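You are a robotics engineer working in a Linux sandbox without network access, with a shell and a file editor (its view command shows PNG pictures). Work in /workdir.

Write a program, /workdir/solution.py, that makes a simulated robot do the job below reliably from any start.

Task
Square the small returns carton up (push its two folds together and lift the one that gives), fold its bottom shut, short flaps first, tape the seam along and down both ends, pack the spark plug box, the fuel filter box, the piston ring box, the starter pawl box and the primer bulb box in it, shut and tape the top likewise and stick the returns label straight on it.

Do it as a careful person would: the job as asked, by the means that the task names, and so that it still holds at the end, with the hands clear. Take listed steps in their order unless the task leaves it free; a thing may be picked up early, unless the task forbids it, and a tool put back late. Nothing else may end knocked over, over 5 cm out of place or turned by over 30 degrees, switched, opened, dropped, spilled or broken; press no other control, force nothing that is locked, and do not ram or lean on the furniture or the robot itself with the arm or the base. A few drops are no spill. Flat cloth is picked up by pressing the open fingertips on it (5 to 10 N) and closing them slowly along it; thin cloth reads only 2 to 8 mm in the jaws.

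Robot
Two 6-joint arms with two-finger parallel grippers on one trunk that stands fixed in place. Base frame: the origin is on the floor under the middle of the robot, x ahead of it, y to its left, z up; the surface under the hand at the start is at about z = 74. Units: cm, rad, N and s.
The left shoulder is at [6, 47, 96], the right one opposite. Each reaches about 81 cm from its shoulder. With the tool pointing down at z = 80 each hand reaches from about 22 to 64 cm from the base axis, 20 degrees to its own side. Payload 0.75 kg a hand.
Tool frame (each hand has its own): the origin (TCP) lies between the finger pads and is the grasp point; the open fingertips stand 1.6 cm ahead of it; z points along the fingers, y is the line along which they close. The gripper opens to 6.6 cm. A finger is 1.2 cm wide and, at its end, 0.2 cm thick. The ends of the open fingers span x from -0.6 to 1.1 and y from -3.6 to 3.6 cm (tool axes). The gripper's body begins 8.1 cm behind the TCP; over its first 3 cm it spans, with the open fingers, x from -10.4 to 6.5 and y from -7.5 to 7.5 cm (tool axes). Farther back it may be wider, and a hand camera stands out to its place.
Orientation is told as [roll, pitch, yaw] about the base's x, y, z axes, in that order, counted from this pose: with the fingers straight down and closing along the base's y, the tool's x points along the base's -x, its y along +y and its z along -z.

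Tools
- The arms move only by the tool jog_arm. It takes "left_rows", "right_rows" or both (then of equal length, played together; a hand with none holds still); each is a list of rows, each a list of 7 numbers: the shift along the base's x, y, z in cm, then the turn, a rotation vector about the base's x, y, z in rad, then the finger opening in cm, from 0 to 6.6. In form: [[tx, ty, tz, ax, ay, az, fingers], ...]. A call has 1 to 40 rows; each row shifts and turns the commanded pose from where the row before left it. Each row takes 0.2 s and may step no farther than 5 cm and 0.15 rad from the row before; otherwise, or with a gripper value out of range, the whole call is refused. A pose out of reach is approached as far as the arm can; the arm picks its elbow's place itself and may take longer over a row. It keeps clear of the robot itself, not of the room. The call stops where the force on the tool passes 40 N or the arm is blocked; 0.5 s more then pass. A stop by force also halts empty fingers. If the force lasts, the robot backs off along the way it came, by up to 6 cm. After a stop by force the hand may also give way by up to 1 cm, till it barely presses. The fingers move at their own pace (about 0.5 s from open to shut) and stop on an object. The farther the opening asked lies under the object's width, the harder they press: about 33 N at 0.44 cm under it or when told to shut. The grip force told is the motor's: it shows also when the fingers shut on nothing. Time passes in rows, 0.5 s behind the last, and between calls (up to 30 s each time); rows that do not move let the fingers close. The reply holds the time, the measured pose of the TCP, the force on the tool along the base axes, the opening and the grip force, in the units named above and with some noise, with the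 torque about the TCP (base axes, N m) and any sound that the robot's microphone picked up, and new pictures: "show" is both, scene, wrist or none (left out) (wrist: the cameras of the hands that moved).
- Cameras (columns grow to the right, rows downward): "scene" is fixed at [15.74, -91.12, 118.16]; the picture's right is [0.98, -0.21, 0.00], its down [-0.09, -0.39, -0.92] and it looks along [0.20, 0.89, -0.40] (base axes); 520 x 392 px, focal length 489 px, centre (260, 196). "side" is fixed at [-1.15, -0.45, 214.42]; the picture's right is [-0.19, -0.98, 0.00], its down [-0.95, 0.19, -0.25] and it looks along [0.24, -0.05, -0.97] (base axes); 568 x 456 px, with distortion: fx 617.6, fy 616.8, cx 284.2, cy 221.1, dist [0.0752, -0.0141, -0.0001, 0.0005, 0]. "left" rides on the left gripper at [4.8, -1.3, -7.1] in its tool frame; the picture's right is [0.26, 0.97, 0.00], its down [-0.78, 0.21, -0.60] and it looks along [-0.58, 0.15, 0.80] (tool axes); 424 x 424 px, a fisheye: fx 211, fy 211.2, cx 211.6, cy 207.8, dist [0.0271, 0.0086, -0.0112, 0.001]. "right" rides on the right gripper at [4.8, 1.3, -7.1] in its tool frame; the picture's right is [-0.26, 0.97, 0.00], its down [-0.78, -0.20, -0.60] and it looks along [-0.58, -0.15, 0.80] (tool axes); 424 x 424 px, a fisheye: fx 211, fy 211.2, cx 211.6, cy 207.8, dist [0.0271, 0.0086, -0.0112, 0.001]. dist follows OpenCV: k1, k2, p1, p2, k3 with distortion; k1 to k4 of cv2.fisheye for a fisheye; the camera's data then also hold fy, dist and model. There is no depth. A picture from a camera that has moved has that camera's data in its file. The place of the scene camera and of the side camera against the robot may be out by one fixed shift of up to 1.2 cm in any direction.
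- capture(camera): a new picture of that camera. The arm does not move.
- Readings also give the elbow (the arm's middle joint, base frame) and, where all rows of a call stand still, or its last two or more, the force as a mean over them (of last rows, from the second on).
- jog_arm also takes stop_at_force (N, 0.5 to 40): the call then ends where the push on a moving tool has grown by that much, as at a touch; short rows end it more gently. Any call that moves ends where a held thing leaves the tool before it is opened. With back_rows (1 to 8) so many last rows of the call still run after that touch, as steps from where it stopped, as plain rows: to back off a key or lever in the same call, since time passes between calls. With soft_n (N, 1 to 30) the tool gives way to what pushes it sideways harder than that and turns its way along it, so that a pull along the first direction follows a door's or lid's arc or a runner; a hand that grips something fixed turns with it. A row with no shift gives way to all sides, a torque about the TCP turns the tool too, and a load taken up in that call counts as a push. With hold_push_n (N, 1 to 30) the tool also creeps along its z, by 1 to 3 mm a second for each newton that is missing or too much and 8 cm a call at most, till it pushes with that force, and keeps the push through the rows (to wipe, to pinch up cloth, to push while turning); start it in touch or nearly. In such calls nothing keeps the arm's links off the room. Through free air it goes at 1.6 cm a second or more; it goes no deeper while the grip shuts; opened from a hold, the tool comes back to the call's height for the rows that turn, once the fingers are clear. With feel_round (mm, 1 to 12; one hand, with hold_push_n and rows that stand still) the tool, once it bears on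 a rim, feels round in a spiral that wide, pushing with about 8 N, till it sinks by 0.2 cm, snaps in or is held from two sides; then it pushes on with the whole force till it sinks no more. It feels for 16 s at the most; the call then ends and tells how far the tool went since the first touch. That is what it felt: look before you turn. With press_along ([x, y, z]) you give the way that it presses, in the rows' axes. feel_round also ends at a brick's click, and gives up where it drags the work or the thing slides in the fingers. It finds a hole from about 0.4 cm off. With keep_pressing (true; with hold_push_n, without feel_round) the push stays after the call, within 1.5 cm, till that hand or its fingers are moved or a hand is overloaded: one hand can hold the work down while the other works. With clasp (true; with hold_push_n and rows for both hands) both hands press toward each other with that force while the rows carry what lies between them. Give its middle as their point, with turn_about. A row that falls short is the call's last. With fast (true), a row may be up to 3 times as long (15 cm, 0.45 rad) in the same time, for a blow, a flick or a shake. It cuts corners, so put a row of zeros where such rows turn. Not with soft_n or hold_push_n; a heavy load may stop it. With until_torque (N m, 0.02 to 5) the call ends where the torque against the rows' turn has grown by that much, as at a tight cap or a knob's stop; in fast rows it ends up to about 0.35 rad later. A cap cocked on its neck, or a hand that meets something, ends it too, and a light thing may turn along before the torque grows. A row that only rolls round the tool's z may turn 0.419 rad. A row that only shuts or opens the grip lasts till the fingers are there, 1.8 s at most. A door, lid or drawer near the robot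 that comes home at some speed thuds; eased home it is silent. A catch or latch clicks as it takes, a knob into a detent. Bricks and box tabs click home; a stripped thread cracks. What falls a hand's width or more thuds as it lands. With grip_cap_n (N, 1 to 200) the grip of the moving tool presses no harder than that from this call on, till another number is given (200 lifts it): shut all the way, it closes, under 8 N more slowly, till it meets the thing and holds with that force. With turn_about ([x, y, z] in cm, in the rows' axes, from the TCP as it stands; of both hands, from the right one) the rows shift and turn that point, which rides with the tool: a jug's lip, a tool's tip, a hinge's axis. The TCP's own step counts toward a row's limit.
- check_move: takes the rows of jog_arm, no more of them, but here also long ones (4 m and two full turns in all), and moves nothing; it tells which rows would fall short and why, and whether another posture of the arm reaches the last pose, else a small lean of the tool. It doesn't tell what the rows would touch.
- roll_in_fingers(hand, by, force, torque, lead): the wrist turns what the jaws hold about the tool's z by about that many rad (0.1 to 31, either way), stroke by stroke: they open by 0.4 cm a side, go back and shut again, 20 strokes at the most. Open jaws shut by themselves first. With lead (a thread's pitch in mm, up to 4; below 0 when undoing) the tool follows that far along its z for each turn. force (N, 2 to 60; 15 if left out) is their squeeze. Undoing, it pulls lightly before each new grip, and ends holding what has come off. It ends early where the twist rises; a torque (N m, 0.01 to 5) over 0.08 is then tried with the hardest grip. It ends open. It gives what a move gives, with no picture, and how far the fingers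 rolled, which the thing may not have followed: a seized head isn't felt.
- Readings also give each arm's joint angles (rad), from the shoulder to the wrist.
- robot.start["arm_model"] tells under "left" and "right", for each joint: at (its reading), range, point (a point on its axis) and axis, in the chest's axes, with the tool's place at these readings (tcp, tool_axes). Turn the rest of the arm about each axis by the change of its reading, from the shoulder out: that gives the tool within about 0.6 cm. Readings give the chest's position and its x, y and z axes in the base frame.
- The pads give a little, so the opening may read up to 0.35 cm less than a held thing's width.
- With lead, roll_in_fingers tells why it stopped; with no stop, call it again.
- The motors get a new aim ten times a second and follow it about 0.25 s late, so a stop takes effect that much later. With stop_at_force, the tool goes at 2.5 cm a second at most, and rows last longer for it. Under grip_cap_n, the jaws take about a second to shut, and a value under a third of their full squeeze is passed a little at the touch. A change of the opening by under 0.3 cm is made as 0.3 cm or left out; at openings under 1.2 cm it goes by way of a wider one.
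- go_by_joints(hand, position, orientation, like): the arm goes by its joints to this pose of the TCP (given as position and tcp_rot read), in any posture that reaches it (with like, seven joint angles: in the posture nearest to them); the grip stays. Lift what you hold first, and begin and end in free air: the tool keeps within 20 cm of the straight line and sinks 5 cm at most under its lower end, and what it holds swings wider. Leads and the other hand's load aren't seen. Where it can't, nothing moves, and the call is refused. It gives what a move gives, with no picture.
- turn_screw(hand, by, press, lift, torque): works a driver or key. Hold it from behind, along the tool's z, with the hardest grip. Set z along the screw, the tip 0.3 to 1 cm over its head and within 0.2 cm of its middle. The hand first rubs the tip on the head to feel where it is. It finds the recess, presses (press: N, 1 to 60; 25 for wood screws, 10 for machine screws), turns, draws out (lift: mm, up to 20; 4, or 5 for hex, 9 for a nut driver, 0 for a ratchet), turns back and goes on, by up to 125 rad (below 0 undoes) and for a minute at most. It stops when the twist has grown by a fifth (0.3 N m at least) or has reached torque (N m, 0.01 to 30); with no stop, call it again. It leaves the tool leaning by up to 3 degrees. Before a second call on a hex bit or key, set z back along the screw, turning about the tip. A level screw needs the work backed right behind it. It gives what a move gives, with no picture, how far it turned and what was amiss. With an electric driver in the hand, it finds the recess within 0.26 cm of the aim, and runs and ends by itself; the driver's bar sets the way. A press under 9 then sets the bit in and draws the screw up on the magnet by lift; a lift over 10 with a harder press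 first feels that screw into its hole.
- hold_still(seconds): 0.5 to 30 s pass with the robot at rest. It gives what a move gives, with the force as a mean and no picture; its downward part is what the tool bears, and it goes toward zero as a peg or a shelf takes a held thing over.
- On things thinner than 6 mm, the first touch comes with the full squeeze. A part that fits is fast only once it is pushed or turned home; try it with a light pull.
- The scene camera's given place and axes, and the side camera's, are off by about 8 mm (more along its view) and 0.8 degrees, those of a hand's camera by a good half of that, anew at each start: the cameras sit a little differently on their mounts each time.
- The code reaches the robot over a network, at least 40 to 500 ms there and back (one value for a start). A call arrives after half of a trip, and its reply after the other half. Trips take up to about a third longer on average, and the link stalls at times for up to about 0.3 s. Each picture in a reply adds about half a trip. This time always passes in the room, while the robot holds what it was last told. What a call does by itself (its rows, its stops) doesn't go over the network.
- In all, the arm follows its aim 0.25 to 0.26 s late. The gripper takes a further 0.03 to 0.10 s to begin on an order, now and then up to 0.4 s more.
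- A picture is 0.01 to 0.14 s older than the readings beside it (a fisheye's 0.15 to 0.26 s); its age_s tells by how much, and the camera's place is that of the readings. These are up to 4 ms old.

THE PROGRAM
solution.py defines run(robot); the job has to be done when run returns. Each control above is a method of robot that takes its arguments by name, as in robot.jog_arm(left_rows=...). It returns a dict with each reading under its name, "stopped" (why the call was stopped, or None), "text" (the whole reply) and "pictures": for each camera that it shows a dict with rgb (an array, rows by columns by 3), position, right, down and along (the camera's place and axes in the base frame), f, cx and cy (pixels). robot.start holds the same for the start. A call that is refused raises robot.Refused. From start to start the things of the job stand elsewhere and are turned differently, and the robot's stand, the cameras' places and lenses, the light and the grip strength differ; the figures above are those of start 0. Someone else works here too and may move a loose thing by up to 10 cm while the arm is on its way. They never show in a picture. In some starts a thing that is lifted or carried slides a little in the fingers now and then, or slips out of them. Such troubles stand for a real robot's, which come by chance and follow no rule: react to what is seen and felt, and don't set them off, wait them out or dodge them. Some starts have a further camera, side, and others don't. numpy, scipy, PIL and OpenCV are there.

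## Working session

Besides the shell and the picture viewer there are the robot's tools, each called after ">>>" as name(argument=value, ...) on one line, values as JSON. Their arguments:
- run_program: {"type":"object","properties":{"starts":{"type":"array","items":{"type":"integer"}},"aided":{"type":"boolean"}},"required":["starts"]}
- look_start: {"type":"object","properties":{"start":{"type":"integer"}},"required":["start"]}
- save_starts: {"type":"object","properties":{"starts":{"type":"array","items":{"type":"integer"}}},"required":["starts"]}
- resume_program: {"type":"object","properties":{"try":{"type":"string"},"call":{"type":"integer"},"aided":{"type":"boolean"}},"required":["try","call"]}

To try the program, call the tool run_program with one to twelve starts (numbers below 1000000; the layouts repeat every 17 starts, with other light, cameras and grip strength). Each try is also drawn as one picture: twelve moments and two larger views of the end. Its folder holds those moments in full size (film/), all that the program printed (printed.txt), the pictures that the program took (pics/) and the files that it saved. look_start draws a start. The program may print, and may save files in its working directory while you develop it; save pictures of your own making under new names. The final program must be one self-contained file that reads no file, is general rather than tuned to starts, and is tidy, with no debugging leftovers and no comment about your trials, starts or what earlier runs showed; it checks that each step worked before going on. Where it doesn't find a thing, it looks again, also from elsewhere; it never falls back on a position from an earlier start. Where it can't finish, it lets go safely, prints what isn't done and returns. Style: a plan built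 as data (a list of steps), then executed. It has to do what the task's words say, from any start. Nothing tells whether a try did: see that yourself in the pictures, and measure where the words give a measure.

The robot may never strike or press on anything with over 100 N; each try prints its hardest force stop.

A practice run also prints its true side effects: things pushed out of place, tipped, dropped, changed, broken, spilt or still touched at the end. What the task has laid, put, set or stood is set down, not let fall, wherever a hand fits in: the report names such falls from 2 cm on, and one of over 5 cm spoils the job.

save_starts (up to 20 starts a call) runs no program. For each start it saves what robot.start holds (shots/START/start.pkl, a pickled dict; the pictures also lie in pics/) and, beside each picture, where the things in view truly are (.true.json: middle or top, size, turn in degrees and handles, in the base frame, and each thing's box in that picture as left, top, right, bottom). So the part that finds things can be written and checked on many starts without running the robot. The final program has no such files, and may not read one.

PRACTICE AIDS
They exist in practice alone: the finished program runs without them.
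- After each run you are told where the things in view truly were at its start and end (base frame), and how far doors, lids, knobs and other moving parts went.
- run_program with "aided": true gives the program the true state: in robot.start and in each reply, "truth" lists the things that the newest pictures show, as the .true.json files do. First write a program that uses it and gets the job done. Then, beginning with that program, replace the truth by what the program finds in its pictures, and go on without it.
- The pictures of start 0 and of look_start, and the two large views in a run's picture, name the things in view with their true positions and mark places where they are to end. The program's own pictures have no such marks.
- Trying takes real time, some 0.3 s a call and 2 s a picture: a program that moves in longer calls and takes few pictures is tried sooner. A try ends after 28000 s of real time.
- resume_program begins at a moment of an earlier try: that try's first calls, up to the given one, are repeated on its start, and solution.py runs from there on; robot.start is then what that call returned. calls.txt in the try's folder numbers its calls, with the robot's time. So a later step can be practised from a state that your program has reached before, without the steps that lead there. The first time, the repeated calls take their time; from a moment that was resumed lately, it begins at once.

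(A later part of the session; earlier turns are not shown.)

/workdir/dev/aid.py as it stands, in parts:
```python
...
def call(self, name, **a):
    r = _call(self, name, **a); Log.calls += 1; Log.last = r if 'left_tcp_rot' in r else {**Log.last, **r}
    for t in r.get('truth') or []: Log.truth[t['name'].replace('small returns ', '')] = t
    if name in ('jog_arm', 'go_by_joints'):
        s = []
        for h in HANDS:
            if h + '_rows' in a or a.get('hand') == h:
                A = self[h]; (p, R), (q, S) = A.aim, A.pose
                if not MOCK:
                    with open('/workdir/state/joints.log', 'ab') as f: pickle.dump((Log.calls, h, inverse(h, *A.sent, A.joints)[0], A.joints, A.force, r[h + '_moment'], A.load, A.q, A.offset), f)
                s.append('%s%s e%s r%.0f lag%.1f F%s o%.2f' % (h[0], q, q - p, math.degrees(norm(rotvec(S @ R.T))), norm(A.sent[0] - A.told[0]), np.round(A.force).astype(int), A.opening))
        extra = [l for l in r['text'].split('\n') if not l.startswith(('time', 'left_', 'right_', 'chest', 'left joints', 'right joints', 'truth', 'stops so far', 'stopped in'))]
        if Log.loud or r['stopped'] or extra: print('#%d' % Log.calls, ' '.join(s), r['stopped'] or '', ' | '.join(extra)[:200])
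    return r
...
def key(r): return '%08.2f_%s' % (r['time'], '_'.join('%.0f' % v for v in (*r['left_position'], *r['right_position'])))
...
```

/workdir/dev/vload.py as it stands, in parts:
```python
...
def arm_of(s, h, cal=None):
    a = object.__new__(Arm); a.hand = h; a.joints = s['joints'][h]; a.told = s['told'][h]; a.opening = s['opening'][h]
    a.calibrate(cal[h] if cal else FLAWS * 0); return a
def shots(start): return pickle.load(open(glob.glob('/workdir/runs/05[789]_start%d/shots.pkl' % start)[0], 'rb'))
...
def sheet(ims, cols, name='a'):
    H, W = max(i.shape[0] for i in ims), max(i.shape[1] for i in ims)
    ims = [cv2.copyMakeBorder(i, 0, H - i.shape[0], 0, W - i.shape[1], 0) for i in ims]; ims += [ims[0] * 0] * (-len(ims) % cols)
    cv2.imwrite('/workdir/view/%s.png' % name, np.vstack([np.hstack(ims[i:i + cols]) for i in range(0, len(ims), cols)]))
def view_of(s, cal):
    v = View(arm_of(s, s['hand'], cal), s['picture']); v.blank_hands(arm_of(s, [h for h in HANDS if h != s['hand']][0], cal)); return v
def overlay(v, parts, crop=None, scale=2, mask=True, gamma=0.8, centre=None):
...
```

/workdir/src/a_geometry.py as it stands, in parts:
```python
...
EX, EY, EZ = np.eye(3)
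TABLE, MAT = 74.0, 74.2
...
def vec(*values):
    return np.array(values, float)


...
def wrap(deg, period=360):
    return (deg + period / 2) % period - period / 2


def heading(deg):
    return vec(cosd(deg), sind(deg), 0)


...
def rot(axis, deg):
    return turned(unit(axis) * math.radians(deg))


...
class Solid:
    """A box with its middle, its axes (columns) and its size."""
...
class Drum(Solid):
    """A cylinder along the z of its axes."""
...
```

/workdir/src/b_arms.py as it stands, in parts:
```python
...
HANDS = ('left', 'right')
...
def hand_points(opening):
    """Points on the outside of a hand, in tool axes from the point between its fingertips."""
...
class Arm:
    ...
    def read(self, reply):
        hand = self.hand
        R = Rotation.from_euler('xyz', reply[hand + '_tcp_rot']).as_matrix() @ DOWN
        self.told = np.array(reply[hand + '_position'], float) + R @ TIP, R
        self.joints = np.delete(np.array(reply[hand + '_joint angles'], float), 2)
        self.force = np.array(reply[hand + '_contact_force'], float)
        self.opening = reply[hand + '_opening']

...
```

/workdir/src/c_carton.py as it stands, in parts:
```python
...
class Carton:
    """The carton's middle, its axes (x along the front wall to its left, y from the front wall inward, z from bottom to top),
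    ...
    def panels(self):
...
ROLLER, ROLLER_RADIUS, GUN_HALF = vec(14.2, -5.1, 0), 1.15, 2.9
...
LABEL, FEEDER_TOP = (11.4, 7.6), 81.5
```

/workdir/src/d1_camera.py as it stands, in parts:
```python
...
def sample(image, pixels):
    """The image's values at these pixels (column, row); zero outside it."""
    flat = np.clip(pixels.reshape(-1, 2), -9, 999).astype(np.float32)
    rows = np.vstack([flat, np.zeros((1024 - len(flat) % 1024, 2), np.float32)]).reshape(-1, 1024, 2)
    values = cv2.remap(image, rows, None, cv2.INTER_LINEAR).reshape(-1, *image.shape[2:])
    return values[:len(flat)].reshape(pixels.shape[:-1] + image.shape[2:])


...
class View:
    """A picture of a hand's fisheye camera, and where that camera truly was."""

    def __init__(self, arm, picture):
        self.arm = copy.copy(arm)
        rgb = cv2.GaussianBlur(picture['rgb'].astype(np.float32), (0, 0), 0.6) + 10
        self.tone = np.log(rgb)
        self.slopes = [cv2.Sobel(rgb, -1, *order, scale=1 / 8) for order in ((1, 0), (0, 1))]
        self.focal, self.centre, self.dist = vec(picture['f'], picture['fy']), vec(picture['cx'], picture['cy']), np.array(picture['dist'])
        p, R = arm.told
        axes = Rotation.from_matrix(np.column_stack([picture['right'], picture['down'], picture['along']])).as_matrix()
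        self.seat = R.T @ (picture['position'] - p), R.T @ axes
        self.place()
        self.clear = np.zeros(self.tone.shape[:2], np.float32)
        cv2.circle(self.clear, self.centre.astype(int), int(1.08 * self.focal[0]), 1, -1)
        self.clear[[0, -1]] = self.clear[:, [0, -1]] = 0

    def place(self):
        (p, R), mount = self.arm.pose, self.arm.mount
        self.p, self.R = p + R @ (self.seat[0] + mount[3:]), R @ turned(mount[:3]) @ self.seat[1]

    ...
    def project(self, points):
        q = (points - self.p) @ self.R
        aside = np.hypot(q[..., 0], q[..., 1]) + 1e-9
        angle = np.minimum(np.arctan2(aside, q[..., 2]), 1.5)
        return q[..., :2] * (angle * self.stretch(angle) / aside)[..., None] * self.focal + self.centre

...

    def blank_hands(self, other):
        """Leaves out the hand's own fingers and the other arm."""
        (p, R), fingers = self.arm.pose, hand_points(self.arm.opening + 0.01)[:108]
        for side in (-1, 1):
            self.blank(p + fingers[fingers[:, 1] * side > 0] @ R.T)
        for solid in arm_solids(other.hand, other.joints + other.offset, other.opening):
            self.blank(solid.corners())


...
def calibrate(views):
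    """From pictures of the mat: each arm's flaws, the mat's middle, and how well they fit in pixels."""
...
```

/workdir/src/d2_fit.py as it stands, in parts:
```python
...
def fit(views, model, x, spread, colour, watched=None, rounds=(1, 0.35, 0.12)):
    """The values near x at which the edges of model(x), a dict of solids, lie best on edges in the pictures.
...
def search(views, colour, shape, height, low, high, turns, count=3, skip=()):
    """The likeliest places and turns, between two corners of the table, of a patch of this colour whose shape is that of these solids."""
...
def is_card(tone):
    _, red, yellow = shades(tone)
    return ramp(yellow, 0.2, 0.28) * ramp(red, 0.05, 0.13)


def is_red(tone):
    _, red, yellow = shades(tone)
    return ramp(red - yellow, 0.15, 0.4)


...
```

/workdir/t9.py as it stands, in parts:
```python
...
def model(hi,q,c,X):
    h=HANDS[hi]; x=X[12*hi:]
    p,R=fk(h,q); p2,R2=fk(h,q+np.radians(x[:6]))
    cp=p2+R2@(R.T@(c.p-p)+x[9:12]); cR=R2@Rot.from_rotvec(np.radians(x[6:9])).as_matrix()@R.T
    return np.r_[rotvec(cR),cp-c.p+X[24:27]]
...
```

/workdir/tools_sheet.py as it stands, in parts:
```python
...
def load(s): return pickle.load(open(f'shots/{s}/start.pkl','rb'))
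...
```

View /workdir/start0/pics/000_side.png

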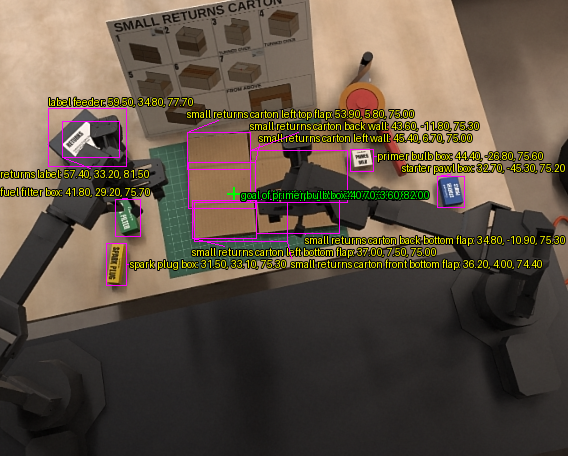

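```bash
cd /workdir && cat v4.py v6.py v7.py dev/oldset.py && python - <<'E'
exec(open('dev/vload.py').read())
S,T=shots(3)
for n,t in T.items(): print(n,{k:v for k,v in t.items() if k not in('name','box')})
print([(s['tag'],s['hand']) for s in S])
E
```

```text
exec(open('dev/vload.py').read())
C=pickle.load(open('view/cal.pkl','rb')); ims=[]
ORDER=['primer bulb box','fuel filter box','piston ring box','spark plug box','starter pawl box']
for st in range(1,12):
    S,T=shots(st); cal,mat=C[st]; t0=time.time(); line=''
    G=rot(EZ,10); g=np.array(T['red tape gun']['centre'])
    skip=[Solid(g+G@vec(-9.3,-1.7,0),G,(12,2.2,3.4)),Drum(g+G@vec(2.9,.7,0),G,(11,11,5)),Solid(mat,np.eye(3),(31,41,1))]
    for n,s in zip(ORDER,[s for s in S if s['tag']=='near']):
        h=s['hand']; t=T[n]; tr=vec(*t['centre'][:2],t['yaw'])
        zone=(vec(16,-62),vec(70,-10)) if h=='right' else (vec(16,12),vec(70,62))
        sk=skip+[Solid(T['label feeder']['centre'],rot(EZ,T['label feeder']['yaw']),(12,12,7))]*(n!='fuel filter box')
        for V in ([view_of(x,cal) for x in S if x['tag']=='survey' and x['hand']==h],[view_of(s,cal)]):
            r=find_box(V,n,*zone,sk)
            if r is None: line+=' %s none'%n[:4]; continue
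            e=r[1]-tr+vec(*(g-mat)[:2],0)-vec(11.4,-32.1,0); e[2]=wrap(e[2],90 if 'pist' in n else 180)
            line+=' %s%4.1f%5.1f%4.0f %2d|'%(n[:2] if len(V)>1 else '',*e,100*r[2])
        if st<5: ims.append(overlay(V[0],lying_box(BOXES[n],r[1]),130,2.3))
    print(st,line,'%.1fs'%(time.time()-t0))
sheet(ims,5)
exec(open('dev/vload.py').read()); exec(open('dev/oldset.py').read())
rng=np.random.default_rng(1); ims=[]
for run,n,c,V in old_set():
    fl=[(w,c.up) for w in (('left','right') if n in(80,472,484) else ('front','back') if n in (109,500,329) else ())]
    line=''; t=time.time()
    for k in range(3):
        d=rng.uniform(-1,1,4)*(1.5,1.5,14,14 if n<70 else 2); g=placed(c,vec(*c.p[:2],0,c.angle)+d)
        for f in fl: g=folded(g,f,c.flaps[f]+rng.uniform(-10,10))
        r,s=find_carton(V,g,fl)
        line+='%5.1f%5.1f%5.1f%5.1f %2d %s|'%(*(r.p-c.p)[:2],wrap(azimuth(r.seam)-azimuth(c.seam)),r.angle-c.angle,100*s,''.join('%4.0f'%(r.flaps[f]-c.flaps[f]) for f in fl))
    print(run,n,line,'%.1fs'%((time.time()-t)/3))
    if n in (45,80,109,280,329,472): ims+=[overlay(v,r.panels(),200,1.9,centre=r.p+(r.flaps['front',1]<45)*2*EZ*(r.p[2]<83)) for v in V]
sheet(ims,4)
exec(open('dev/vload.py').read())
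C=pickle.load(open('view/cal.pkl','rb')); ims=[]
def gun(x,P):
    G=rot(EZ,x[2]); g=vec(x[0],x[1],76.9)
    return {'handle':Solid(g+G@P[:3],G,P[3:6]),'roll':Drum(g+G@P[6:9],G,(P[9],P[9],P[10])),'hub':Drum(g+G@vec(P[6],P[7],P[12]-.1),G,(P[11],P[11],.2)),'roller':Drum(g+G@vec(P[13],P[14],P[16]-2.5),G,(P[15],P[15],5))}
P0=vec(-9.1,-1.8,0,12.5,2.2,3.4, 3.7,1,0,11,4.8, 7.6,2.6, 14.2,-5.1,2.3,2.8)
col=lambda t: np.maximum(is_red(t),is_card(t))
R=[]
for st in range(1,12):
    S,T=shots(st); cal,mat=C[st]; x=vec(*(mat[:2]+(11.4,-32.1)),10)
    V=[view_of(s,cal) for s in S if s['hand']=='right']; P=P0.copy()
    for it in range(2):
      for idx,w in (([0,3],['handle']),([1,2,4,5],['handle']),([8,9,10],['roll']),([6,7,11,12],['hub']),([13,14,15,16],['roller'])):
        def m(u): Q=P.copy(); Q[idx]=u; return gun(x,Q)
        P[idx]=fit(V,m,P[idx],[.25]*len(idx),col if w!=['roller'] else lambda t:t[...,0]*0+1,w,(1,.3))[0]
    R.append(P)
    if st in(6,9): ims+=[overlay(v,gun(x,P),c,500/c,mask=False,centre=vec(*x[:2],77)) for v,c in ((V[7],190),(V[-1],300),(V[2],150))]
print(np.median(R,0),np.std(R,0),sep='\n'); sheet(ims,3)
import json,re
st0=pickle.load(open('shots/0/start.pkl','rb'))
CAL0={'left':np.r_[np.radians([-0.9, .1, -.8, 4.25, -.45, 2.3,.12, -.4, -.07]), -.43, .33, .4,np.zeros(7)],'right':np.r_[np.radians([1.3, 0, 0, -3.25, -3.0, 5.05,-.15, -.2, .02]), -.65, -.03, .45,np.zeros(7)]}
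SEAT={h:View(Arm(h,st0),{k:np.array(v) if isinstance(v,list) else v for k,v in st0['pictures'][h].items()}).seat for h in HANDS}
def old_view(path,opening=6.6,bent=False):
    h=path.split('_')[-1]; j=json.load(open(path+'.json')); j['rgb']=cv2.imread(path+'.png')[...,::-1]; j['position']=np.array(j['position'])
    A=Rotation.from_matrix(np.column_stack([j['right'],j['down'],j['along']])).as_matrix(); R=A@SEAT[h][1].T; p=j['position']-R@SEAT[h][0]
    a=object.__new__(Arm); a.hand=h; a.told=p,R; a.joints=inverse(h,p,R,bent=bent)[0]; a.opening=opening; a.calibrate(CAL0[h]); return View(a,j)
def old_pair(run,n,**k):
    V=[old_view('runs/%03d_start0/pics/%03d_%s'%(run,n+i,h),**k) for i,h in enumerate(HANDS)]
    V[0].blank_hands(V[1].arm); V[1].blank_hands(V[0].arm); return V
def old_set():
    for run,ns,skip in ((49,[45,62,80,94,109,184,196,208,216+64,295,308],4),(50,[329,356,384,407,428,451],0),(51,[472,484,500,566,578,590,602],0)):
        L=[l for l in open('runs/%03d_start0/printed.txt'%run) if 'CARTON' in l][skip:]
        for n,l in zip(ns,L):
            p=np.array(re.search(r'\[(.*?)\]',l)[1].split(),float); az=float(re.search(r'az (\S+)',l)[1])
            c=Carton(p,rot(EZ,az-90)@np.column_stack([EY,EX,-EZ]) if p[2]>83 else rot(EZ,az),float(re.search(r'angle (\S+)',l)[1]))
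            for w,e,a in re.findall(r' ([frbl])([bt])(-?\d+)',l): c.flaps[[x for x in WALLS if x[0]==w][0],1 if e=='t' else -1]=float(a)
            yield run,n,c,old_pair(run,n)
carton {'centre': [36.3, 9.3, 74.4], 'size': [22.0, 10.1, 0.4], 'yaw': -87.0, 'tilt': 0, 'foot_top_z': [74.2, 74.5]}
spark plug box {'centre': [26.2, 36.3, 75.3], 'size': [8.8, 2.6, 2.6], 'yaw': 157.0, 'tilt': 0, 'foot_top_z': [74.0, 76.6]}
carton inside {'top': [31.9, 9.1, 82.0], 'size': [20.8, 13.8], 'yaw': -87.0}
fuel filter box {'centre': [36.2, 43.5, 75.7], 'size': [7.5, 3.8, 3.4], 'yaw': -115.0, 'tilt': 0, 'foot_top_z': [74.0, 77.4]}
piston ring box {'centre': [38.4, -43.6, 75.0], 'size': [5.2, 5.2, 2.0], 'yaw': -100.0, 'tilt': 0, 'foot_top_z': [74.0, 76.0]}
starter pawl box {'centre': [23.6, -29.5, 75.2], 'size': [6.4, 4.2, 2.4], 'yaw': -80.0, 'tilt': 0, 'foot_top_z': [74.0, 76.4]}
primer bulb box {'centre': [31.8, -22.7, 75.6], 'size': [4.2, 4.0, 3.2], 'yaw': -105.0, 'tilt': 0, 'foot_top_z': [74.0, 77.2]}
returns label {'centre': [48.6, 39.1, 81.5], 'size': [7.6, 11.4, 0.0], 'yaw': -90.0, 'tilt': 0, 'foot_top_z': [81.4, 81.6]}
label feeder {'centre': [51.2, 39.1, 77.7], 'size': [12.0, 11.8, 7.5], 'yaw': -90.0, 'tilt': 0, 'foot_top_z': [74.0, 81.5]}
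carton left top flap {'centre': [44.6, 13.2, 75.0], 'handles': [[47.6, 13.3, 75.0]], 'moves': 'turns', 'axis': [-0.05, 1.0, -0.03], 'pivot': [40.8, 13.0, 75.0], 'now': 0.0, 'shut_open': [90.0, 0.0]}
carton back bottom flap {'centre': [28.2, -6.1, 75.3], 'handles': [[25.3, -9.8, 75.3]], 'moves': 'turns', 'axis': [0.05, -1.0, 0.0], 'pivot': [32.0, -5.9, 75.3], 'now': 0.0, 'shut_open': [90.0, 0.0]}
carton left wall {'centre': [36.2, 12.8, 75.0], 'moves': 'turns', 'axis': [-1.0, -0.05, 0.0], 'pivot': [36.5, 5.3, 75.1], 'now': 2.0, 'shut_open': [90.0, 0.0]}
carton back wall {'centre': [37.0, -5.7, 75.3], 'moves': 'turns', 'axis': [-1.0, -0.05, 0.0], 'pivot': [37.5, -16.7, 75.1], 'now': 178.0, 'shut_open': [90.0, 0.0]}
carton front top flap {'centre': [45.2, 9.7, 74.4], 'handles': [[48.2, 9.8, 74.4]], 'moves': 'turns', 'axis': [0.05, -1.0, 0.0], 'pivot': [41.4, 9.5, 74.4], 'now': 0.0, 'shut_open': [90.0, 0.0]}
carton left bottom flap {'centre': [27.7, 12.4, 75.0], 'handles': [[24.8, 9.8, 75.1]], 'moves': 'turns', 'axis': [0.05, -1.0, 0.03], 'pivot': [31.5, 12.6, 75.0], 'now': 0.0, 'shut_open': [90.0, 0.0]}
carton back top flap {'centre': [45.9, -5.3, 75.3], 'handles': [[48.9, -5.1, 75.3]], 'moves': 'turns', 'axis': [-0.05, 1.0, 0.0], 'pivot': [42.1, -5.5, 75.3], 'now': 0.0, 'shut_open': [90.0, 0.0]}
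carton front bottom flap {'centre': [27.4, 8.9, 74.4], 'handles': [[24.3, 12.3, 74.4]], 'moves': 'turns', 'axis': [-0.05, 1.0, 0.0], 'pivot': [31.3, 9.0, 74.4], 'now': 0.0, 'shut_open': [90.0, 0.0]}
red tape gun {'centre': [48.4, -26.1, 76.9], 'size': [30.7, 12.5, 5.8], 'yaw': 10.0, 'tilt': 0, 'foot_top_z': [74.0, 79.8], 'handles': [[39.5, -29.4, 76.9]]}
carton right top flap {'centre': [45.7, -8.8, 74.6], 'handles': [[48.7, -8.7, 74.6]], 'moves': 'turns', 'axis': [0.05, -1.0, 0.03], 'pivot': [41.9, -9.0, 74.6], 'now': -0.0, 'shut_open': [90.0, 0.0]}
carton right wall {'centre': [37.2, -9.2, 74.6], 'moves': 'turns', 'axis': [-1.0, -0.05, 0.0], 'pivot': [36.8, -1.7, 74.5], 'now': 2.0, 'shut_open': [90.0, 0.0]}
carton leaflet {'centre': [72.2, 11.5, 87.3], 'size': [42.0, 19.3, 26.5], 'yaw': -94.0, 'tilt': 0, 'foot_top_z': [74.0, 100.5]}
carton right bottom flap {'centre': [28.7, -9.6, 74.6], 'handles': [[25.6, -7.4, 74.6]], 'moves': 'turns', 'axis': [-0.05, 1.0, -0.03], 'pivot': [32.5, -9.4, 74.6], 'now': -0.0, 'shut_open': [90.0, 0.0]}
[('tour', 'left'), ('tour', 'right'), ('tour', 'left'), ('tour', 'right'), ('tour', 'left'), ('tour', 'right'), ('tour', 'left'), ('tour', 'right'), ('tour', 'left'), ('tour', 'right'), ('tour', 'left'), ('tour', 'right'), ('survey', 'left'), ('survey', 'right'), ('survey', 'left'), ('survey', 'right'), ('near', 'right'), ('near', 'left'), ('near', 'right'), ('near', 'left'), ('near', 'right'), ('near', 'left'), ('bent', 'left'), ('bent', 'right')]
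```

```bash
cd /workdir && ls runs | tail -30 | tr '\n' ' ' && ls runs/056_start0 runs/056_start0/pics | head -60 && python - <<'E'
exec(open('dev/vload.py').read())
C=pickle.load(open('view/cal.pkl','rb'))
ims=[]
for st in (3,):
    S,T=shots(st); cal,mat=C[st]
    t=T['carton leaflet']; G=rot(EZ,t['yaw']+90)@rot(EY,30)
    u,v=np.meshgrid(np.linspace(-22,22,700),np.linspace(16,-16,510))
    P=np.array(t['centre'])-u[...,None]*G[:,1]+v[...,None]*G[:,2]-1.0*G[:,0]
    for s in (S[0],S[1]):
        V=view_of(s,cal); ims.append(np.uint8(np.clip(np.exp(sample(V.tone,V.project(P)))-10,0,255))[...,::-1])
sheet(ims,2)
E
```

```text
038_start0 039_start0 040_start0 041_start0 042_start0 043_start0 044_start0 045_start0 046_start0 047_start0 048_start0 049_start0 050_start0 051_start0 052_start0 053_start0 054_start0 055_start0 056_start0 057_start1 057_start2 057_start3 058_start10 058_start11 058_start4 058_start5 058_start6 058_start7 058_start8 058_start9 runs/056_start0:
calls.txt
film
film.png
pics
printed.txt
solution.py

runs/056_start0/pics:
669_left.json
669_left.png
677_left.json
677_left.png
678_right.json
678_right.png
683_left.json
683_left.png
684_right.json
684_right.png
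686_left.json
686_left.png
687_right.json
687_right.png
690_left.json
690_left.png
693_left.json
693_left.png
694_right.json
694_right.png
695_scene.json
695_scene.png
696_side.json
696_side.png
703_left.json
703_left.png
704_right.json
704_right.png
705_side.json
705_side.png
707_left.json
707_left.png
708_right.json
708_right.png
710_left.json
710_left.png
711_right.json
711_right.png
712_scene.json
712_scene.png
715_left.json
715_left.png
716_right.json
716_right.png
718_left.json
718_left.png
719_right.json
719_right.png
721_left.json
721_left.png
722_right.json
```

View /workdir/view/a.png

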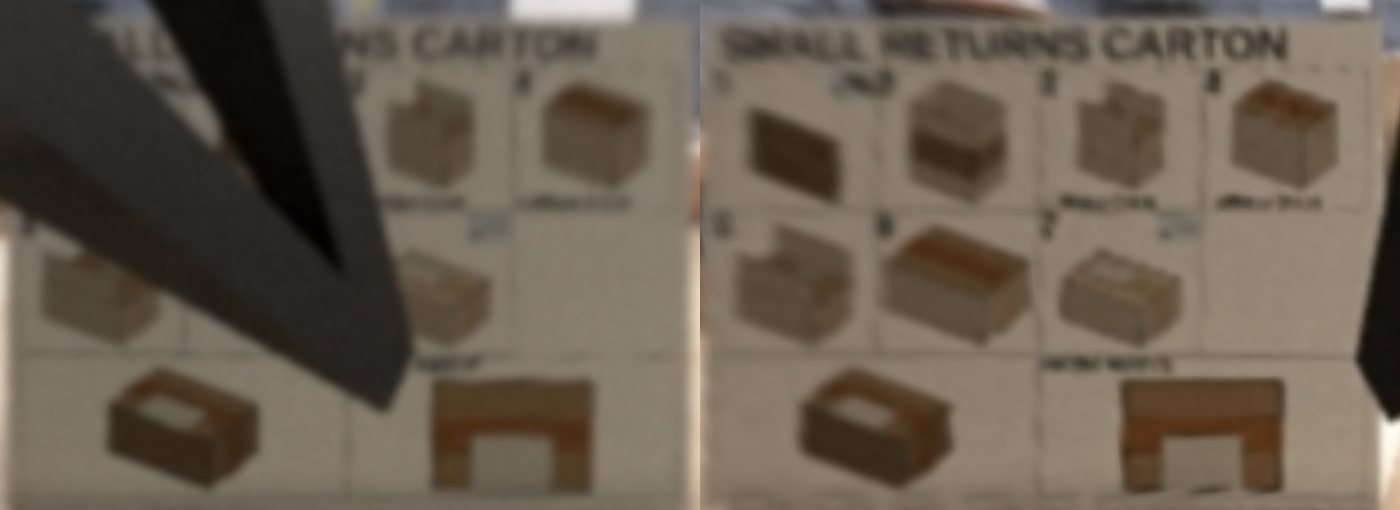

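```bash
cd /workdir && df -h /workdir | tail -1 && du -sh runs && python - <<'E'
exec(open('dev/vload.py').read())
C=pickle.load(open('view/cal.pkl','rb'))
for st in range(1,12):
    S,T=shots(st); cal,mat=C[st]
    f=lambda n:(np.round(np.array(T[n]['centre'])-mat*vec(1,1,0),1),T[n]['yaw'])
    print(st,mat[:2],'leaf',*f('carton leaflet'),T['carton leaflet']['size'],'feeder',*f('label feeder'),'carton',*f('carton'))
E
cat v1.py
```

```text
/dev/vda        252G  2.3G   79G   3% /
790M	runs
1 [41.98  6.15] leaf [33.1  4.8 87.3] -92.0 [42.0, 19.3, 26.5] feeder [13.5 33.1 77.7] -114.0 carton [-0.8  2.9 74.4] -101.0
exec(open('dev/vload.py').read())
out={}
for st in range(1,12):
    S,T=shots(st); t=time.time()
    V=[View(arm_of(s,s['hand']),s['picture']) for s in S if s['tag'] in('tour','survey')]
    cal,mat,fit=calibrate(V); out[st]=cal,mat
    print(st,'mat',mat[:2],'gun-mat',(T['red tape gun']['centre']-mat)[:2],'fit %.2f'%fit,'%.1fs'%(time.time()-t),*[np.r_[np.degrees(cal[h][12:14]),cal[h][14:]].round(1) for h in HANDS])
pickle.dump(out,open('view/cal.pkl','wb'))Traceback (most recent call last):
  File "<stdin>", line 6, in <module>
  File "<stdin>", line 5, in <lambda>
KeyError: 'carton leaflet'
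```

```bash
cd /workdir && python - <<'E'
exec(open('dev/vload.py').read())
import json
for st in range(0,17):
    T={}
    for f in glob.glob('shots/%d/pics/*.true.json'%st):
        j=json.load(open(f)); j=j if isinstance(j,list) else [v for v in j.values() if isinstance(v,list)][0]
        for t in j: T[t['name'].replace('small returns ','')]=t
    if 'red tape gun' not in T: print(st,'no gun'); continue
    mat=np.array(T['red tape gun']['centre'])-(11.4,-32.1,0); mat[2]=0
    f=lambda n:(np.round(np.array(T[n]['centre'])-mat,1)[:2],T[n]['yaw']) if n in T else ('?',)
    print(st,mat[:2],'leaf',*f('carton leaflet'),'feeder',*f('label feeder'),'carton',*f('carton'),T['red tape gun']['yaw'])
E
```

```text
0 no gun
1 no gun
2 no gun
3 no gun
4 no gun
5 no gun
6 no gun
7 no gun
8 no gun
9 no gun
10 no gun
11 no gun
12 no gun
13 no gun
14 no gun
15 no gun
16 no gun
```

```bash
cd /workdir && ls shots/3 shots/3/* pics | head -30; f=$(ls shots/3/*.true.json shots/3/*/*.true.json pics/*.true.json 2>/dev/null| head -1); echo $f; head -c 600 $f
```

```text
shots/3/start.pkl

pics:

shots/3:
pics
start.pkl

shots/3/pics:
000_left.json
000_left.png
000_left.true.json
000_right.json
000_right.png
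000_right.true.json
000_scene.json
000_scene.png
000_scene.true.json
000_side.json
000_side.png
000_side.true.json
shots/3/pics/000_left.true.json
{"time_s": 0.0, "things": [{"name": "small returns carton", "centre": [36.3, 9.3, 74.4], "size": [22.0, 10.1, 0.4], "yaw": -87.0, "tilt": 0, "foot_top_z": [74.2, 74.5], "box": [106, 8, 135, 83]}, {"name": "spark plug box", "centre": [26.2, 36.3, 75.3], "size": [8.8, 2.6, 2.6], "yaw": 157.0, "tilt": 0, "foot_top_z": [74.0, 76.6], "box": [225, -28, 308, 43]}, {"name": "small returns carton inside", "top": [31.9, 9.1, 82.0], "size": [20.8, 13.8], "yaw": -87.0}, {"name": "fuel filter box", "centre": [36.2, 43.5, 75.7], "size": [7.5, 3.8, 3.4], "yaw": -115.0, "tilt": 0, "foot_top_z": [74.0, 77.4], 
```

```bash
cd /workdir && python - <<'E'
exec(open('dev/vload.py').read())
import json
for st in range(0,17):
    T={}
    for f in glob.glob('shots/%d/pics/*.true.json'%st):
        for t in json.load(open(f))['things']: T[t['name'].replace('small returns ','')]=t
    if 'red tape gun' not in T: print(st,'no gun'); continue
    mat=np.array(T['red tape gun']['centre'])-(11.4,-32.1,0); mat[2]=0
    f=lambda n:(np.round(np.array(T[n]['centre'])-mat,1)[:2],T[n]['yaw']) if n in T else ('?',)
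    print(st,mat[:2],'leaf',*f('carton leaflet'),'feeder',*f('label feeder'),'carton',*f('carton'),T['red tape gun']['yaw'])
E
```

```text
0 no gun
1 no gun
2 no gun
3 no gun
4 no gun
5 no gun
6 no gun
7 no gun
8 no gun
9 no gun
10 no gun
11 no gun
12 no gun
13 no gun
14 no gun
15 no gun
16 no gun
```

```bash
cd /workdir && python - <<'E'
exec(open('dev/vload.py').read())
import json
for st in range(0,17):
    T={}
    for f in glob.glob('shots/%d/pics/*.true.json'%st):
        for t in json.load(open(f))['things']: T[t['name'].replace('small returns ','')]=t
    g=[n for n in T if 'gun' in n]
    if not g: print(st,'no gun',list(T)); continue
    mat=np.array(T[g[0]]['centre'])-(11.4,-32.1,0); mat[2]=0
    f=lambda n:(np.round(np.array(T[n]['centre'])-mat,1)[:2],T[n]['yaw']) if n in T else ('?',)
    print(st,g,mat[:2],'leaf',*f('carton leaflet'),'feeder',*f('label feeder'),'carton',*f('carton'),T[g[0]]['yaw'])
E
```

```text
0 no gun ['spark plug box', 'carton inside', 'fuel filter box', 'piston ring box', 'starter pawl box', 'primer bulb box', 'returns label', 'carton left bottom flap', 'carton back bottom flap', 'carton left wall', 'carton right bottom flap', 'carton front bottom flap', 'carton back wall', 'carton right wall', 'carton left top flap', 'label feeder']
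1 no gun ['carton', 'spark plug box', 'carton inside', 'fuel filter box', 'piston ring box', 'starter pawl box', 'primer bulb box', 'returns label', 'carton back wall', 'carton back bottom flap', 'carton left bottom flap', 'carton left wall', 'carton back top flap', 'carton front bottom flap', 'carton left top flap', 'carton front top flap']
2 no gun ['carton', 'spark plug box', 'carton inside', 'fuel filter box', 'piston ring box', 'starter pawl box', 'primer bulb box', 'returns label', 'carton back bottom flap', 'carton right bottom flap', 'carton back wall', 'carton back top flap', 'carton front bottom flap', 'carton left bottom flap', 'carton left wall', 'carton front top flap']
3 no gun ['carton', 'spark plug box', 'carton inside', 'fuel filter box', 'piston ring box', 'starter pawl box', 'primer bulb box', 'returns label', 'label feeder', 'carton left top flap', 'carton back bottom flap', 'carton left wall', 'carton back wall', 'carton front top flap', 'carton left bottom flap', 'carton back top flap']
4 no gun ['carton', 'spark plug box', 'carton inside', 'fuel filter box', 'piston ring box', 'starter pawl box', 'primer bulb box', 'returns label', 'carton left wall', 'carton left bottom flap', 'carton left top flap', 'carton front bottom flap', 'carton back bottom flap', 'carton front top flap', 'carton back wall', 'label feeder']
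5 no gun ['carton', 'spark plug box', 'carton inside', 'fuel filter box', 'piston ring box', 'starter pawl box', 'primer bulb box', 'returns label', 'carton left bottom flap', 'carton back bottom flap', 'carton right bottom flap', 'carton front bottom flap', 'carton back wall', 'carton left wall', 'carton back top flap', 'carton left top flap']
6 no gun ['carton', 'spark plug box', 'carton inside', 'fuel filter box', 'piston ring box', 'starter pawl box', 'primer bulb box', 'returns label', 'carton left wall', 'carton left bottom flap', 'carton back bottom flap', 'carton left top flap', 'carton front bottom flap', 'carton front top flap', 'label feeder', 'carton back wall']
7 no gun ['carton', 'spark plug box', 'carton inside', 'fuel filter box', 'piston ring box', 'starter pawl box', 'primer bulb box', 'returns label', 'carton back bottom flap', 'carton front bottom flap', 'carton left bottom flap', 'carton back wall', 'carton left wall', 'carton back top flap', 'carton front top flap', 'carton left top flap']
8 no gun ['carton', 'spark plug box', 'carton inside', 'fuel filter box', 'piston ring box', 'starter pawl box', 'primer bulb box', 'returns label', 'carton back bottom flap', 'carton back wall', 'carton front bottom flap', 'carton back top flap', 'carton left bottom flap', 'carton left wall', 'carton left top flap', 'carton front top flap']
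9 no gun ['carton', 'spark plug box', 'carton inside', 'fuel filter box', 'piston ring box', 'starter pawl box', 'primer bulb box', 'returns label', 'carton back bottom flap', 'carton left bottom flap', 'carton right bottom flap', 'carton back wall', 'carton front bottom flap', 'carton left wall', 'carton back top flap', 'carton left top flap']
10 no gun ['spark plug box', 'carton inside', 'fuel filter box', 'piston ring box', 'starter pawl box', 'primer bulb box', 'returns label', 'carton back bottom flap', 'carton right bottom flap', 'carton back wall', 'carton front bottom flap', 'label feeder', 'carton left bottom flap', 'carton back top flap', 'carton left wall', 'carton front top flap']
11 no gun ['carton', 'spark plug box', 'carton inside', 'fuel filter box', 'piston ring box', 'starter pawl box', 'primer bulb box', 'returns label', 'carton left bottom flap', 'carton left wall', 'carton back bottom flap', 'carton front bottom flap', 'carton left top flap', 'carton back wall', 'carton front top flap', 'carton back top flap']
12 no gun ['carton', 'spark plug box', 'carton inside', 'fuel filter box', 'piston ring box', 'starter pawl box', 'primer bulb box', 'returns label', 'carton back bottom flap', 'carton right bottom flap', 'carton back wall', 'carton left bottom flap', 'carton front bottom flap', 'carton left wall', 'carton back top flap', 'carton left top flap']
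13 no gun ['spark plug box', 'carton inside', 'fuel filter box', 'piston ring box', 'starter pawl box', 'primer bulb box', 'returns label', 'carton back bottom flap', 'carton left bottom flap', 'carton right bottom flap', 'carton left wall', 'carton front bottom flap', 'carton back wall', 'carton right wall', 'carton left top flap', 'carton front top flap']
14 no gun ['carton', 'spark plug box', 'carton inside', 'fuel filter box', 'piston ring box', 'starter pawl box', 'primer bulb box', 'returns label', 'carton back wall', 'carton back bottom flap', 'carton back top flap', 'carton left wall', 'label feeder', 'carton left top flap', 'carton front bottom flap', 'carton left bottom flap']
15 no gun ['spark plug box', 'carton inside', 'fuel filter box', 'piston ring box', 'starter pawl box', 'primer bulb box', 'returns label', 'carton left wall', 'carton left bottom flap', 'carton back bottom flap', 'carton left top flap', 'carton front bottom flap', 'carton right bottom flap', 'label feeder', 'carton back wall', 'carton front top flap']
16 no gun ['carton', 'spark plug box', 'carton inside', 'fuel filter box', 'piston ring box', 'starter pawl box', 'primer bulb box', 'returns label', 'carton back bottom flap', 'carton back wall', 'carton back top flap', 'carton front bottom flap', 'carton left bottom flap', 'carton left wall', 'carton front top flap', 'carton left top flap']
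```

```bash
cd /workdir && python - <<'E'
exec(open('dev/vload.py').read())
C=pickle.load(open('view/cal.pkl','rb'))
for st in range(1,12):
    S,T=shots(st); cal,mat=C[st]
    f=lambda n:(np.round(np.array(T[n]['centre'])-mat*vec(1,1,0),1)[:2],T[n]['yaw']) if n in T else ('?',)
    print(st,mat[:2].round(),'leaf',*f('carton leaflet'),'feeder',*f('label feeder'),'carton',*f('carton'))
E
```

```text
1 [42.  6.] leaf [33.1  4.8] -92.0 feeder [13.5 33.1] -114.0 carton [-0.8  2.9] -101.0
2 [48.  1.] leaf ? feeder [12.4 35.8] -70.0 carton [-3.2  2.9] -104.0
3 [37.  6.] leaf [35.3  5.5] -94.0 feeder [14.3 33.1] -90.0 carton [-0.6  3.3] -87.0
4 [42.  6.] leaf [29.1 -0.4] -88.0 feeder [20.2 30.8] -61.0 carton [1.6 4.3] -84.0
5 [47.  1.] leaf [29.9  0.7] -95.0 feeder [17.2 33. ] -85.0 carton [0.7 0.2] -115.0
6 [42.  6.] leaf [34.7  3.5] -94.0 feeder [13.3 31.9] -121.0 carton [3.9 6.8] -76.0
7 [38.  1.] leaf [35.   1.1] -91.0 feeder [14.  33.8] -88.0 carton [ 4.1 -0.8] -72.0
8 [42.  6.] leaf [30.8  0. ] -90.0 feeder [18.7 30.7] -69.0 carton [-0.1  5.6] -78.0
9 [47.  1.] leaf [28.8  1.1] -86.0 feeder [15.5 34. ] -71.0 carton [1.3 4.1] -102.0
10 [48.  1.] leaf [29.7  4.4] -82.0 feeder [ 2.3 35.7] -115.0 carton [-1.4  5.5] -108.0
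11 [47.  1.] leaf [31.2  1.7] -92.0 feeder [14.  33.4] -72.0 carton [-5.6  4.5] -70.0
```

```bash
cd /workdir && python - <<'E'
import re
s=open('src/d1_camera.py').read()
s=s.replace('''    def __init__(self, arm, picture):
        self.arm = copy.copy(arm)
''','''    def __init__(self, arm, other, picture):
        self.arm, self.other = copy.copy(arm), copy.copy(other)
''')
s=s.replace('''        self.place()
        self.clear = np.zeros(self.tone.shape[:2], np.float32)
        cv2.circle(self.clear, self.centre.astype(int), int(1.08 * self.focal[0]), 1, -1)
        self.clear[[0, -1]] = self.clear[:, [0, -1]] = 0
''','''        self.place()
        self.mask()
''')
s=s.replace('''    def blank_hands(self, other):
        """Leaves out the hand's own fingers and the other arm."""
        (p, R), fingers = self.arm.pose, hand_points(self.arm.opening + 0.01)[:108]
''','''    def mask(self):
        """Marks what is clear to see: all but the picture's rim, the hand's own fingers and the other arm."""
        self.clear = np.zeros(self.tone.shape[:2], np.float32)
        cv2.circle(self.clear, self.centre.astype(int), int(1.08 * self.focal[0]), 1, -1)
        self.clear[[0, -1]] = self.clear[:, [0, -1]] = 0
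        (p, R), other, fingers = self.arm.pose, self.other, hand_points(self.arm.opening + 0.01)[:108]
''')
open('src/d1_camera.py','w').write(s)
s=open('dev/vload.py').read()
s=s.replace("v = View(arm_of(s, s['hand'], cal), s['picture']); v.blank_hands(arm_of(s, [h for h in HANDS if h != s['hand']][0], cal)); return v","return View(arm_of(s, s['hand'], cal), arm_of(s, [h for h in HANDS if h != s['hand']][0], cal), s['picture'])")
open('dev/vload.py','w').write(s)
s=open('src/d2_fit.py').read()
s+='''

def likeliest(views, model, colour, height, low, high, turns, spread, skip=()):
    """Searches the table between two corners for a thing and fits it: its place and turn, and the share of its edges that are seen."""
    shape = model(np.zeros(3)).values()
    fits = [(*fit(views, model, x, spread, colour)[:2], score) for x, score in search(views, colour, shape, height, low, high, turns, skip=skip) if score > 0.1]
    return max(fits, key=lambda result: result[1] + result[2] / 2, default=(None, 0))[:2]


def flat_carton(x):
    n = heading(x[2] + 90)
    return Carton(vec(x[0], x[1], MAT + 0.61), np.column_stack([n, EZ, np.cross(n, EZ)]), 2)


def upper_panels(c):
    return {key: solid for key, solid in c.panels().items() if key[0] in ('back', 'left') or key in ('back', 'left')}


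def gun_parts(p, G):
    return {'handle': Solid(p + G @ vec(-8.74, -1.77, 0.05), G, (12.75, 2.0, 3.1)), 'roll': Drum(p + G @ vec(3.65, 0.95, 0.15), G, (10.85, 10.85, 4.77)),
            'hub': Drum(p + G @ vec(3.65, 0.95, 2.56), G, (7.58, 7.58, 0.2)), 'roller': Drum(p + G @ ROLLER, G, (2.34, 2.34, 5.0))}


def lying_gun(x):
    return vec(x[0], x[1], TABLE + GUN_HALF), rot(EZ, x[2])


def is_gun(tone):
    return np.maximum(is_red(tone), is_card(tone))


def lying_label(x, z=FEEDER_TOP):
    return {'label': Solid(vec(x[0], x[1], z), rot(EZ, x[2]), (*LABEL, 0.02))}
'''
open('src/d2_fit.py','w').write(s)
E
cat > v8.py <<'E'
exec(open('dev/vload.py').read())
C=pickle.load(open('view/cal.pkl','rb')); ims=[]
for st in range(1,12):
    S,T=shots(st); t0=time.time()
    V=[view_of(s,None) for s in S if s['tag'] in('tour','survey')]
    cal,mat,m=calibrate(V); C[st]=cal,mat
    V=[view_of(s,cal) for s in S if s['tag'] in('tour','survey')]
    sh=vec(*(np.array(T['red tape gun']['centre'])-mat)[:2]-(11.4,-32.1),0)
    line='%d cal %.2f '%(st,m)
    x,s=likeliest(V[:12],lambda x:upper_panels(flat_carton(x)),is_card,75.2,mat-(30,36,0),mat+(30,36,0),range(-40,41,5),(.7,.7,3))
    c=flat_carton(x); P=c.panels(); e=np.mean([P[k].p-T[n]['centre'] for k,n in (('left','carton left wall'),('back','carton back wall')) if n in T],0)+sh
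    line+='carton %s %.1f %.2f'%(e,wrap(x[2]-90-T['carton']['yaw']),s)
    R=[v for v in V[12:] if v.arm.hand=='right']; L=[v for v in V[12:] if v.arm.hand=='left']
    g,s=likeliest(R,lambda x:gun_parts(*lying_gun(x)),is_gun,78.5,vec(20,-62),vec(85,-5),range(-40,61,10),(.7,.7,5))
    line+=' gun %s %.1f %.2f'%((g[:2]-T['red tape gun']['centre'][:2]+sh[:2]),g[2]-10,s)
    l,s=likeliest(L,lying_label,is_white,FEEDER_TOP,vec(30,15),vec(80,60),range(-60,61,10),(.6,.6,5))
    line+=' label %s %.1f %.2f'%((l[:2]-T['returns label']['centre'][:2]+sh[:2]),l[2]-90-T['returns label']['yaw'],s)
    print(line,'%.1fs'%(time.time()-t0))
    if st in (2,5,6,10): ims+=[overlay(V[1],upper_panels(c),260,1.4),overlay(V[2],upper_panels(c),300,1.21),overlay(R[1],gun_parts(*lying_gun(g)),260,1.4),overlay(L[1],lying_label(l),130,2.8)]
pickle.dump(C,open('view/cal.pkl','wb')); sheet(ims,4)
E
python v8.py
```

```text
1 cal 0.10 carton [-0.06 -0.02 -0.03] -0.2 0.49 gun [0.02 0.  ] 0.1 0.55 label [ 0.01 -0.04] 0.3 0.82 4.4s
2 cal 0.14 carton [-0.02  0.01 -0.03] -0.2 0.45 gun [-0.02 -0.06] 0.4 0.55 label [ 0.02 -0.04] -0.0 0.70 4.2s
3 cal 0.14 carton [-0.15 -0.04 -0.03] -0.1 0.41 gun [0.04 0.09] -0.1 0.54 label [0.06 0.01] 0.1 0.69 4.1s
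4 cal 0.12 carton [-0.15 -0.08 -0.03] 0.4 0.43 gun [0.07 0.03] 0.0 0.51 label [-0.08 -0.01] 0.4 0.72 4.0s
5 cal 0.17 carton [-0.08  0.02 -0.03] 0.0 0.47 gun [ 0.02 -0.04] 0.3 0.56 label [0.01 0.07] 0.6 0.73 4.0s
6 cal 0.14 carton [-0.08 -0.06 -0.03] 0.7 0.45 gun [-0.01  0.07] 0.2 0.53 label [ 0.05 -0.02] 0.0 0.79 3.9s
7 cal 0.12 carton [-0.07 -0.04 -0.03] -0.4 0.43 gun [0.04 0.03] 0.1 0.55 label [0.03 0.09] -0.5 0.74 4.0s
8 cal 0.15 carton [-0.12 -0.04 -0.03] 0.1 0.47 gun [-0.    0.07] 0.2 0.54 label [-0.01  0.1 ] -0.8 0.76 3.8s
9 cal 0.16 carton [-0.01 -0.02 -0.03] -0.2 0.43 gun [ 0.01 -0.01] 0.4 0.57 label [-0.06 -0.01] -0.0 0.69 3.9s
10 cal 0.16 carton [-0.08  0.01 -0.03] -0.3 0.48 gun [-0.03 -0.05] 0.5 0.55 label [-0.01 -0.03] 0.0 0.73 3.9s
11 cal 0.17 carton [ 0.01  0.01 -0.03] -0.2 0.43 gun [ 0.   -0.01] 0.5 0.57 label [-0.09  0.09] -0.1 0.74 4.1s
```

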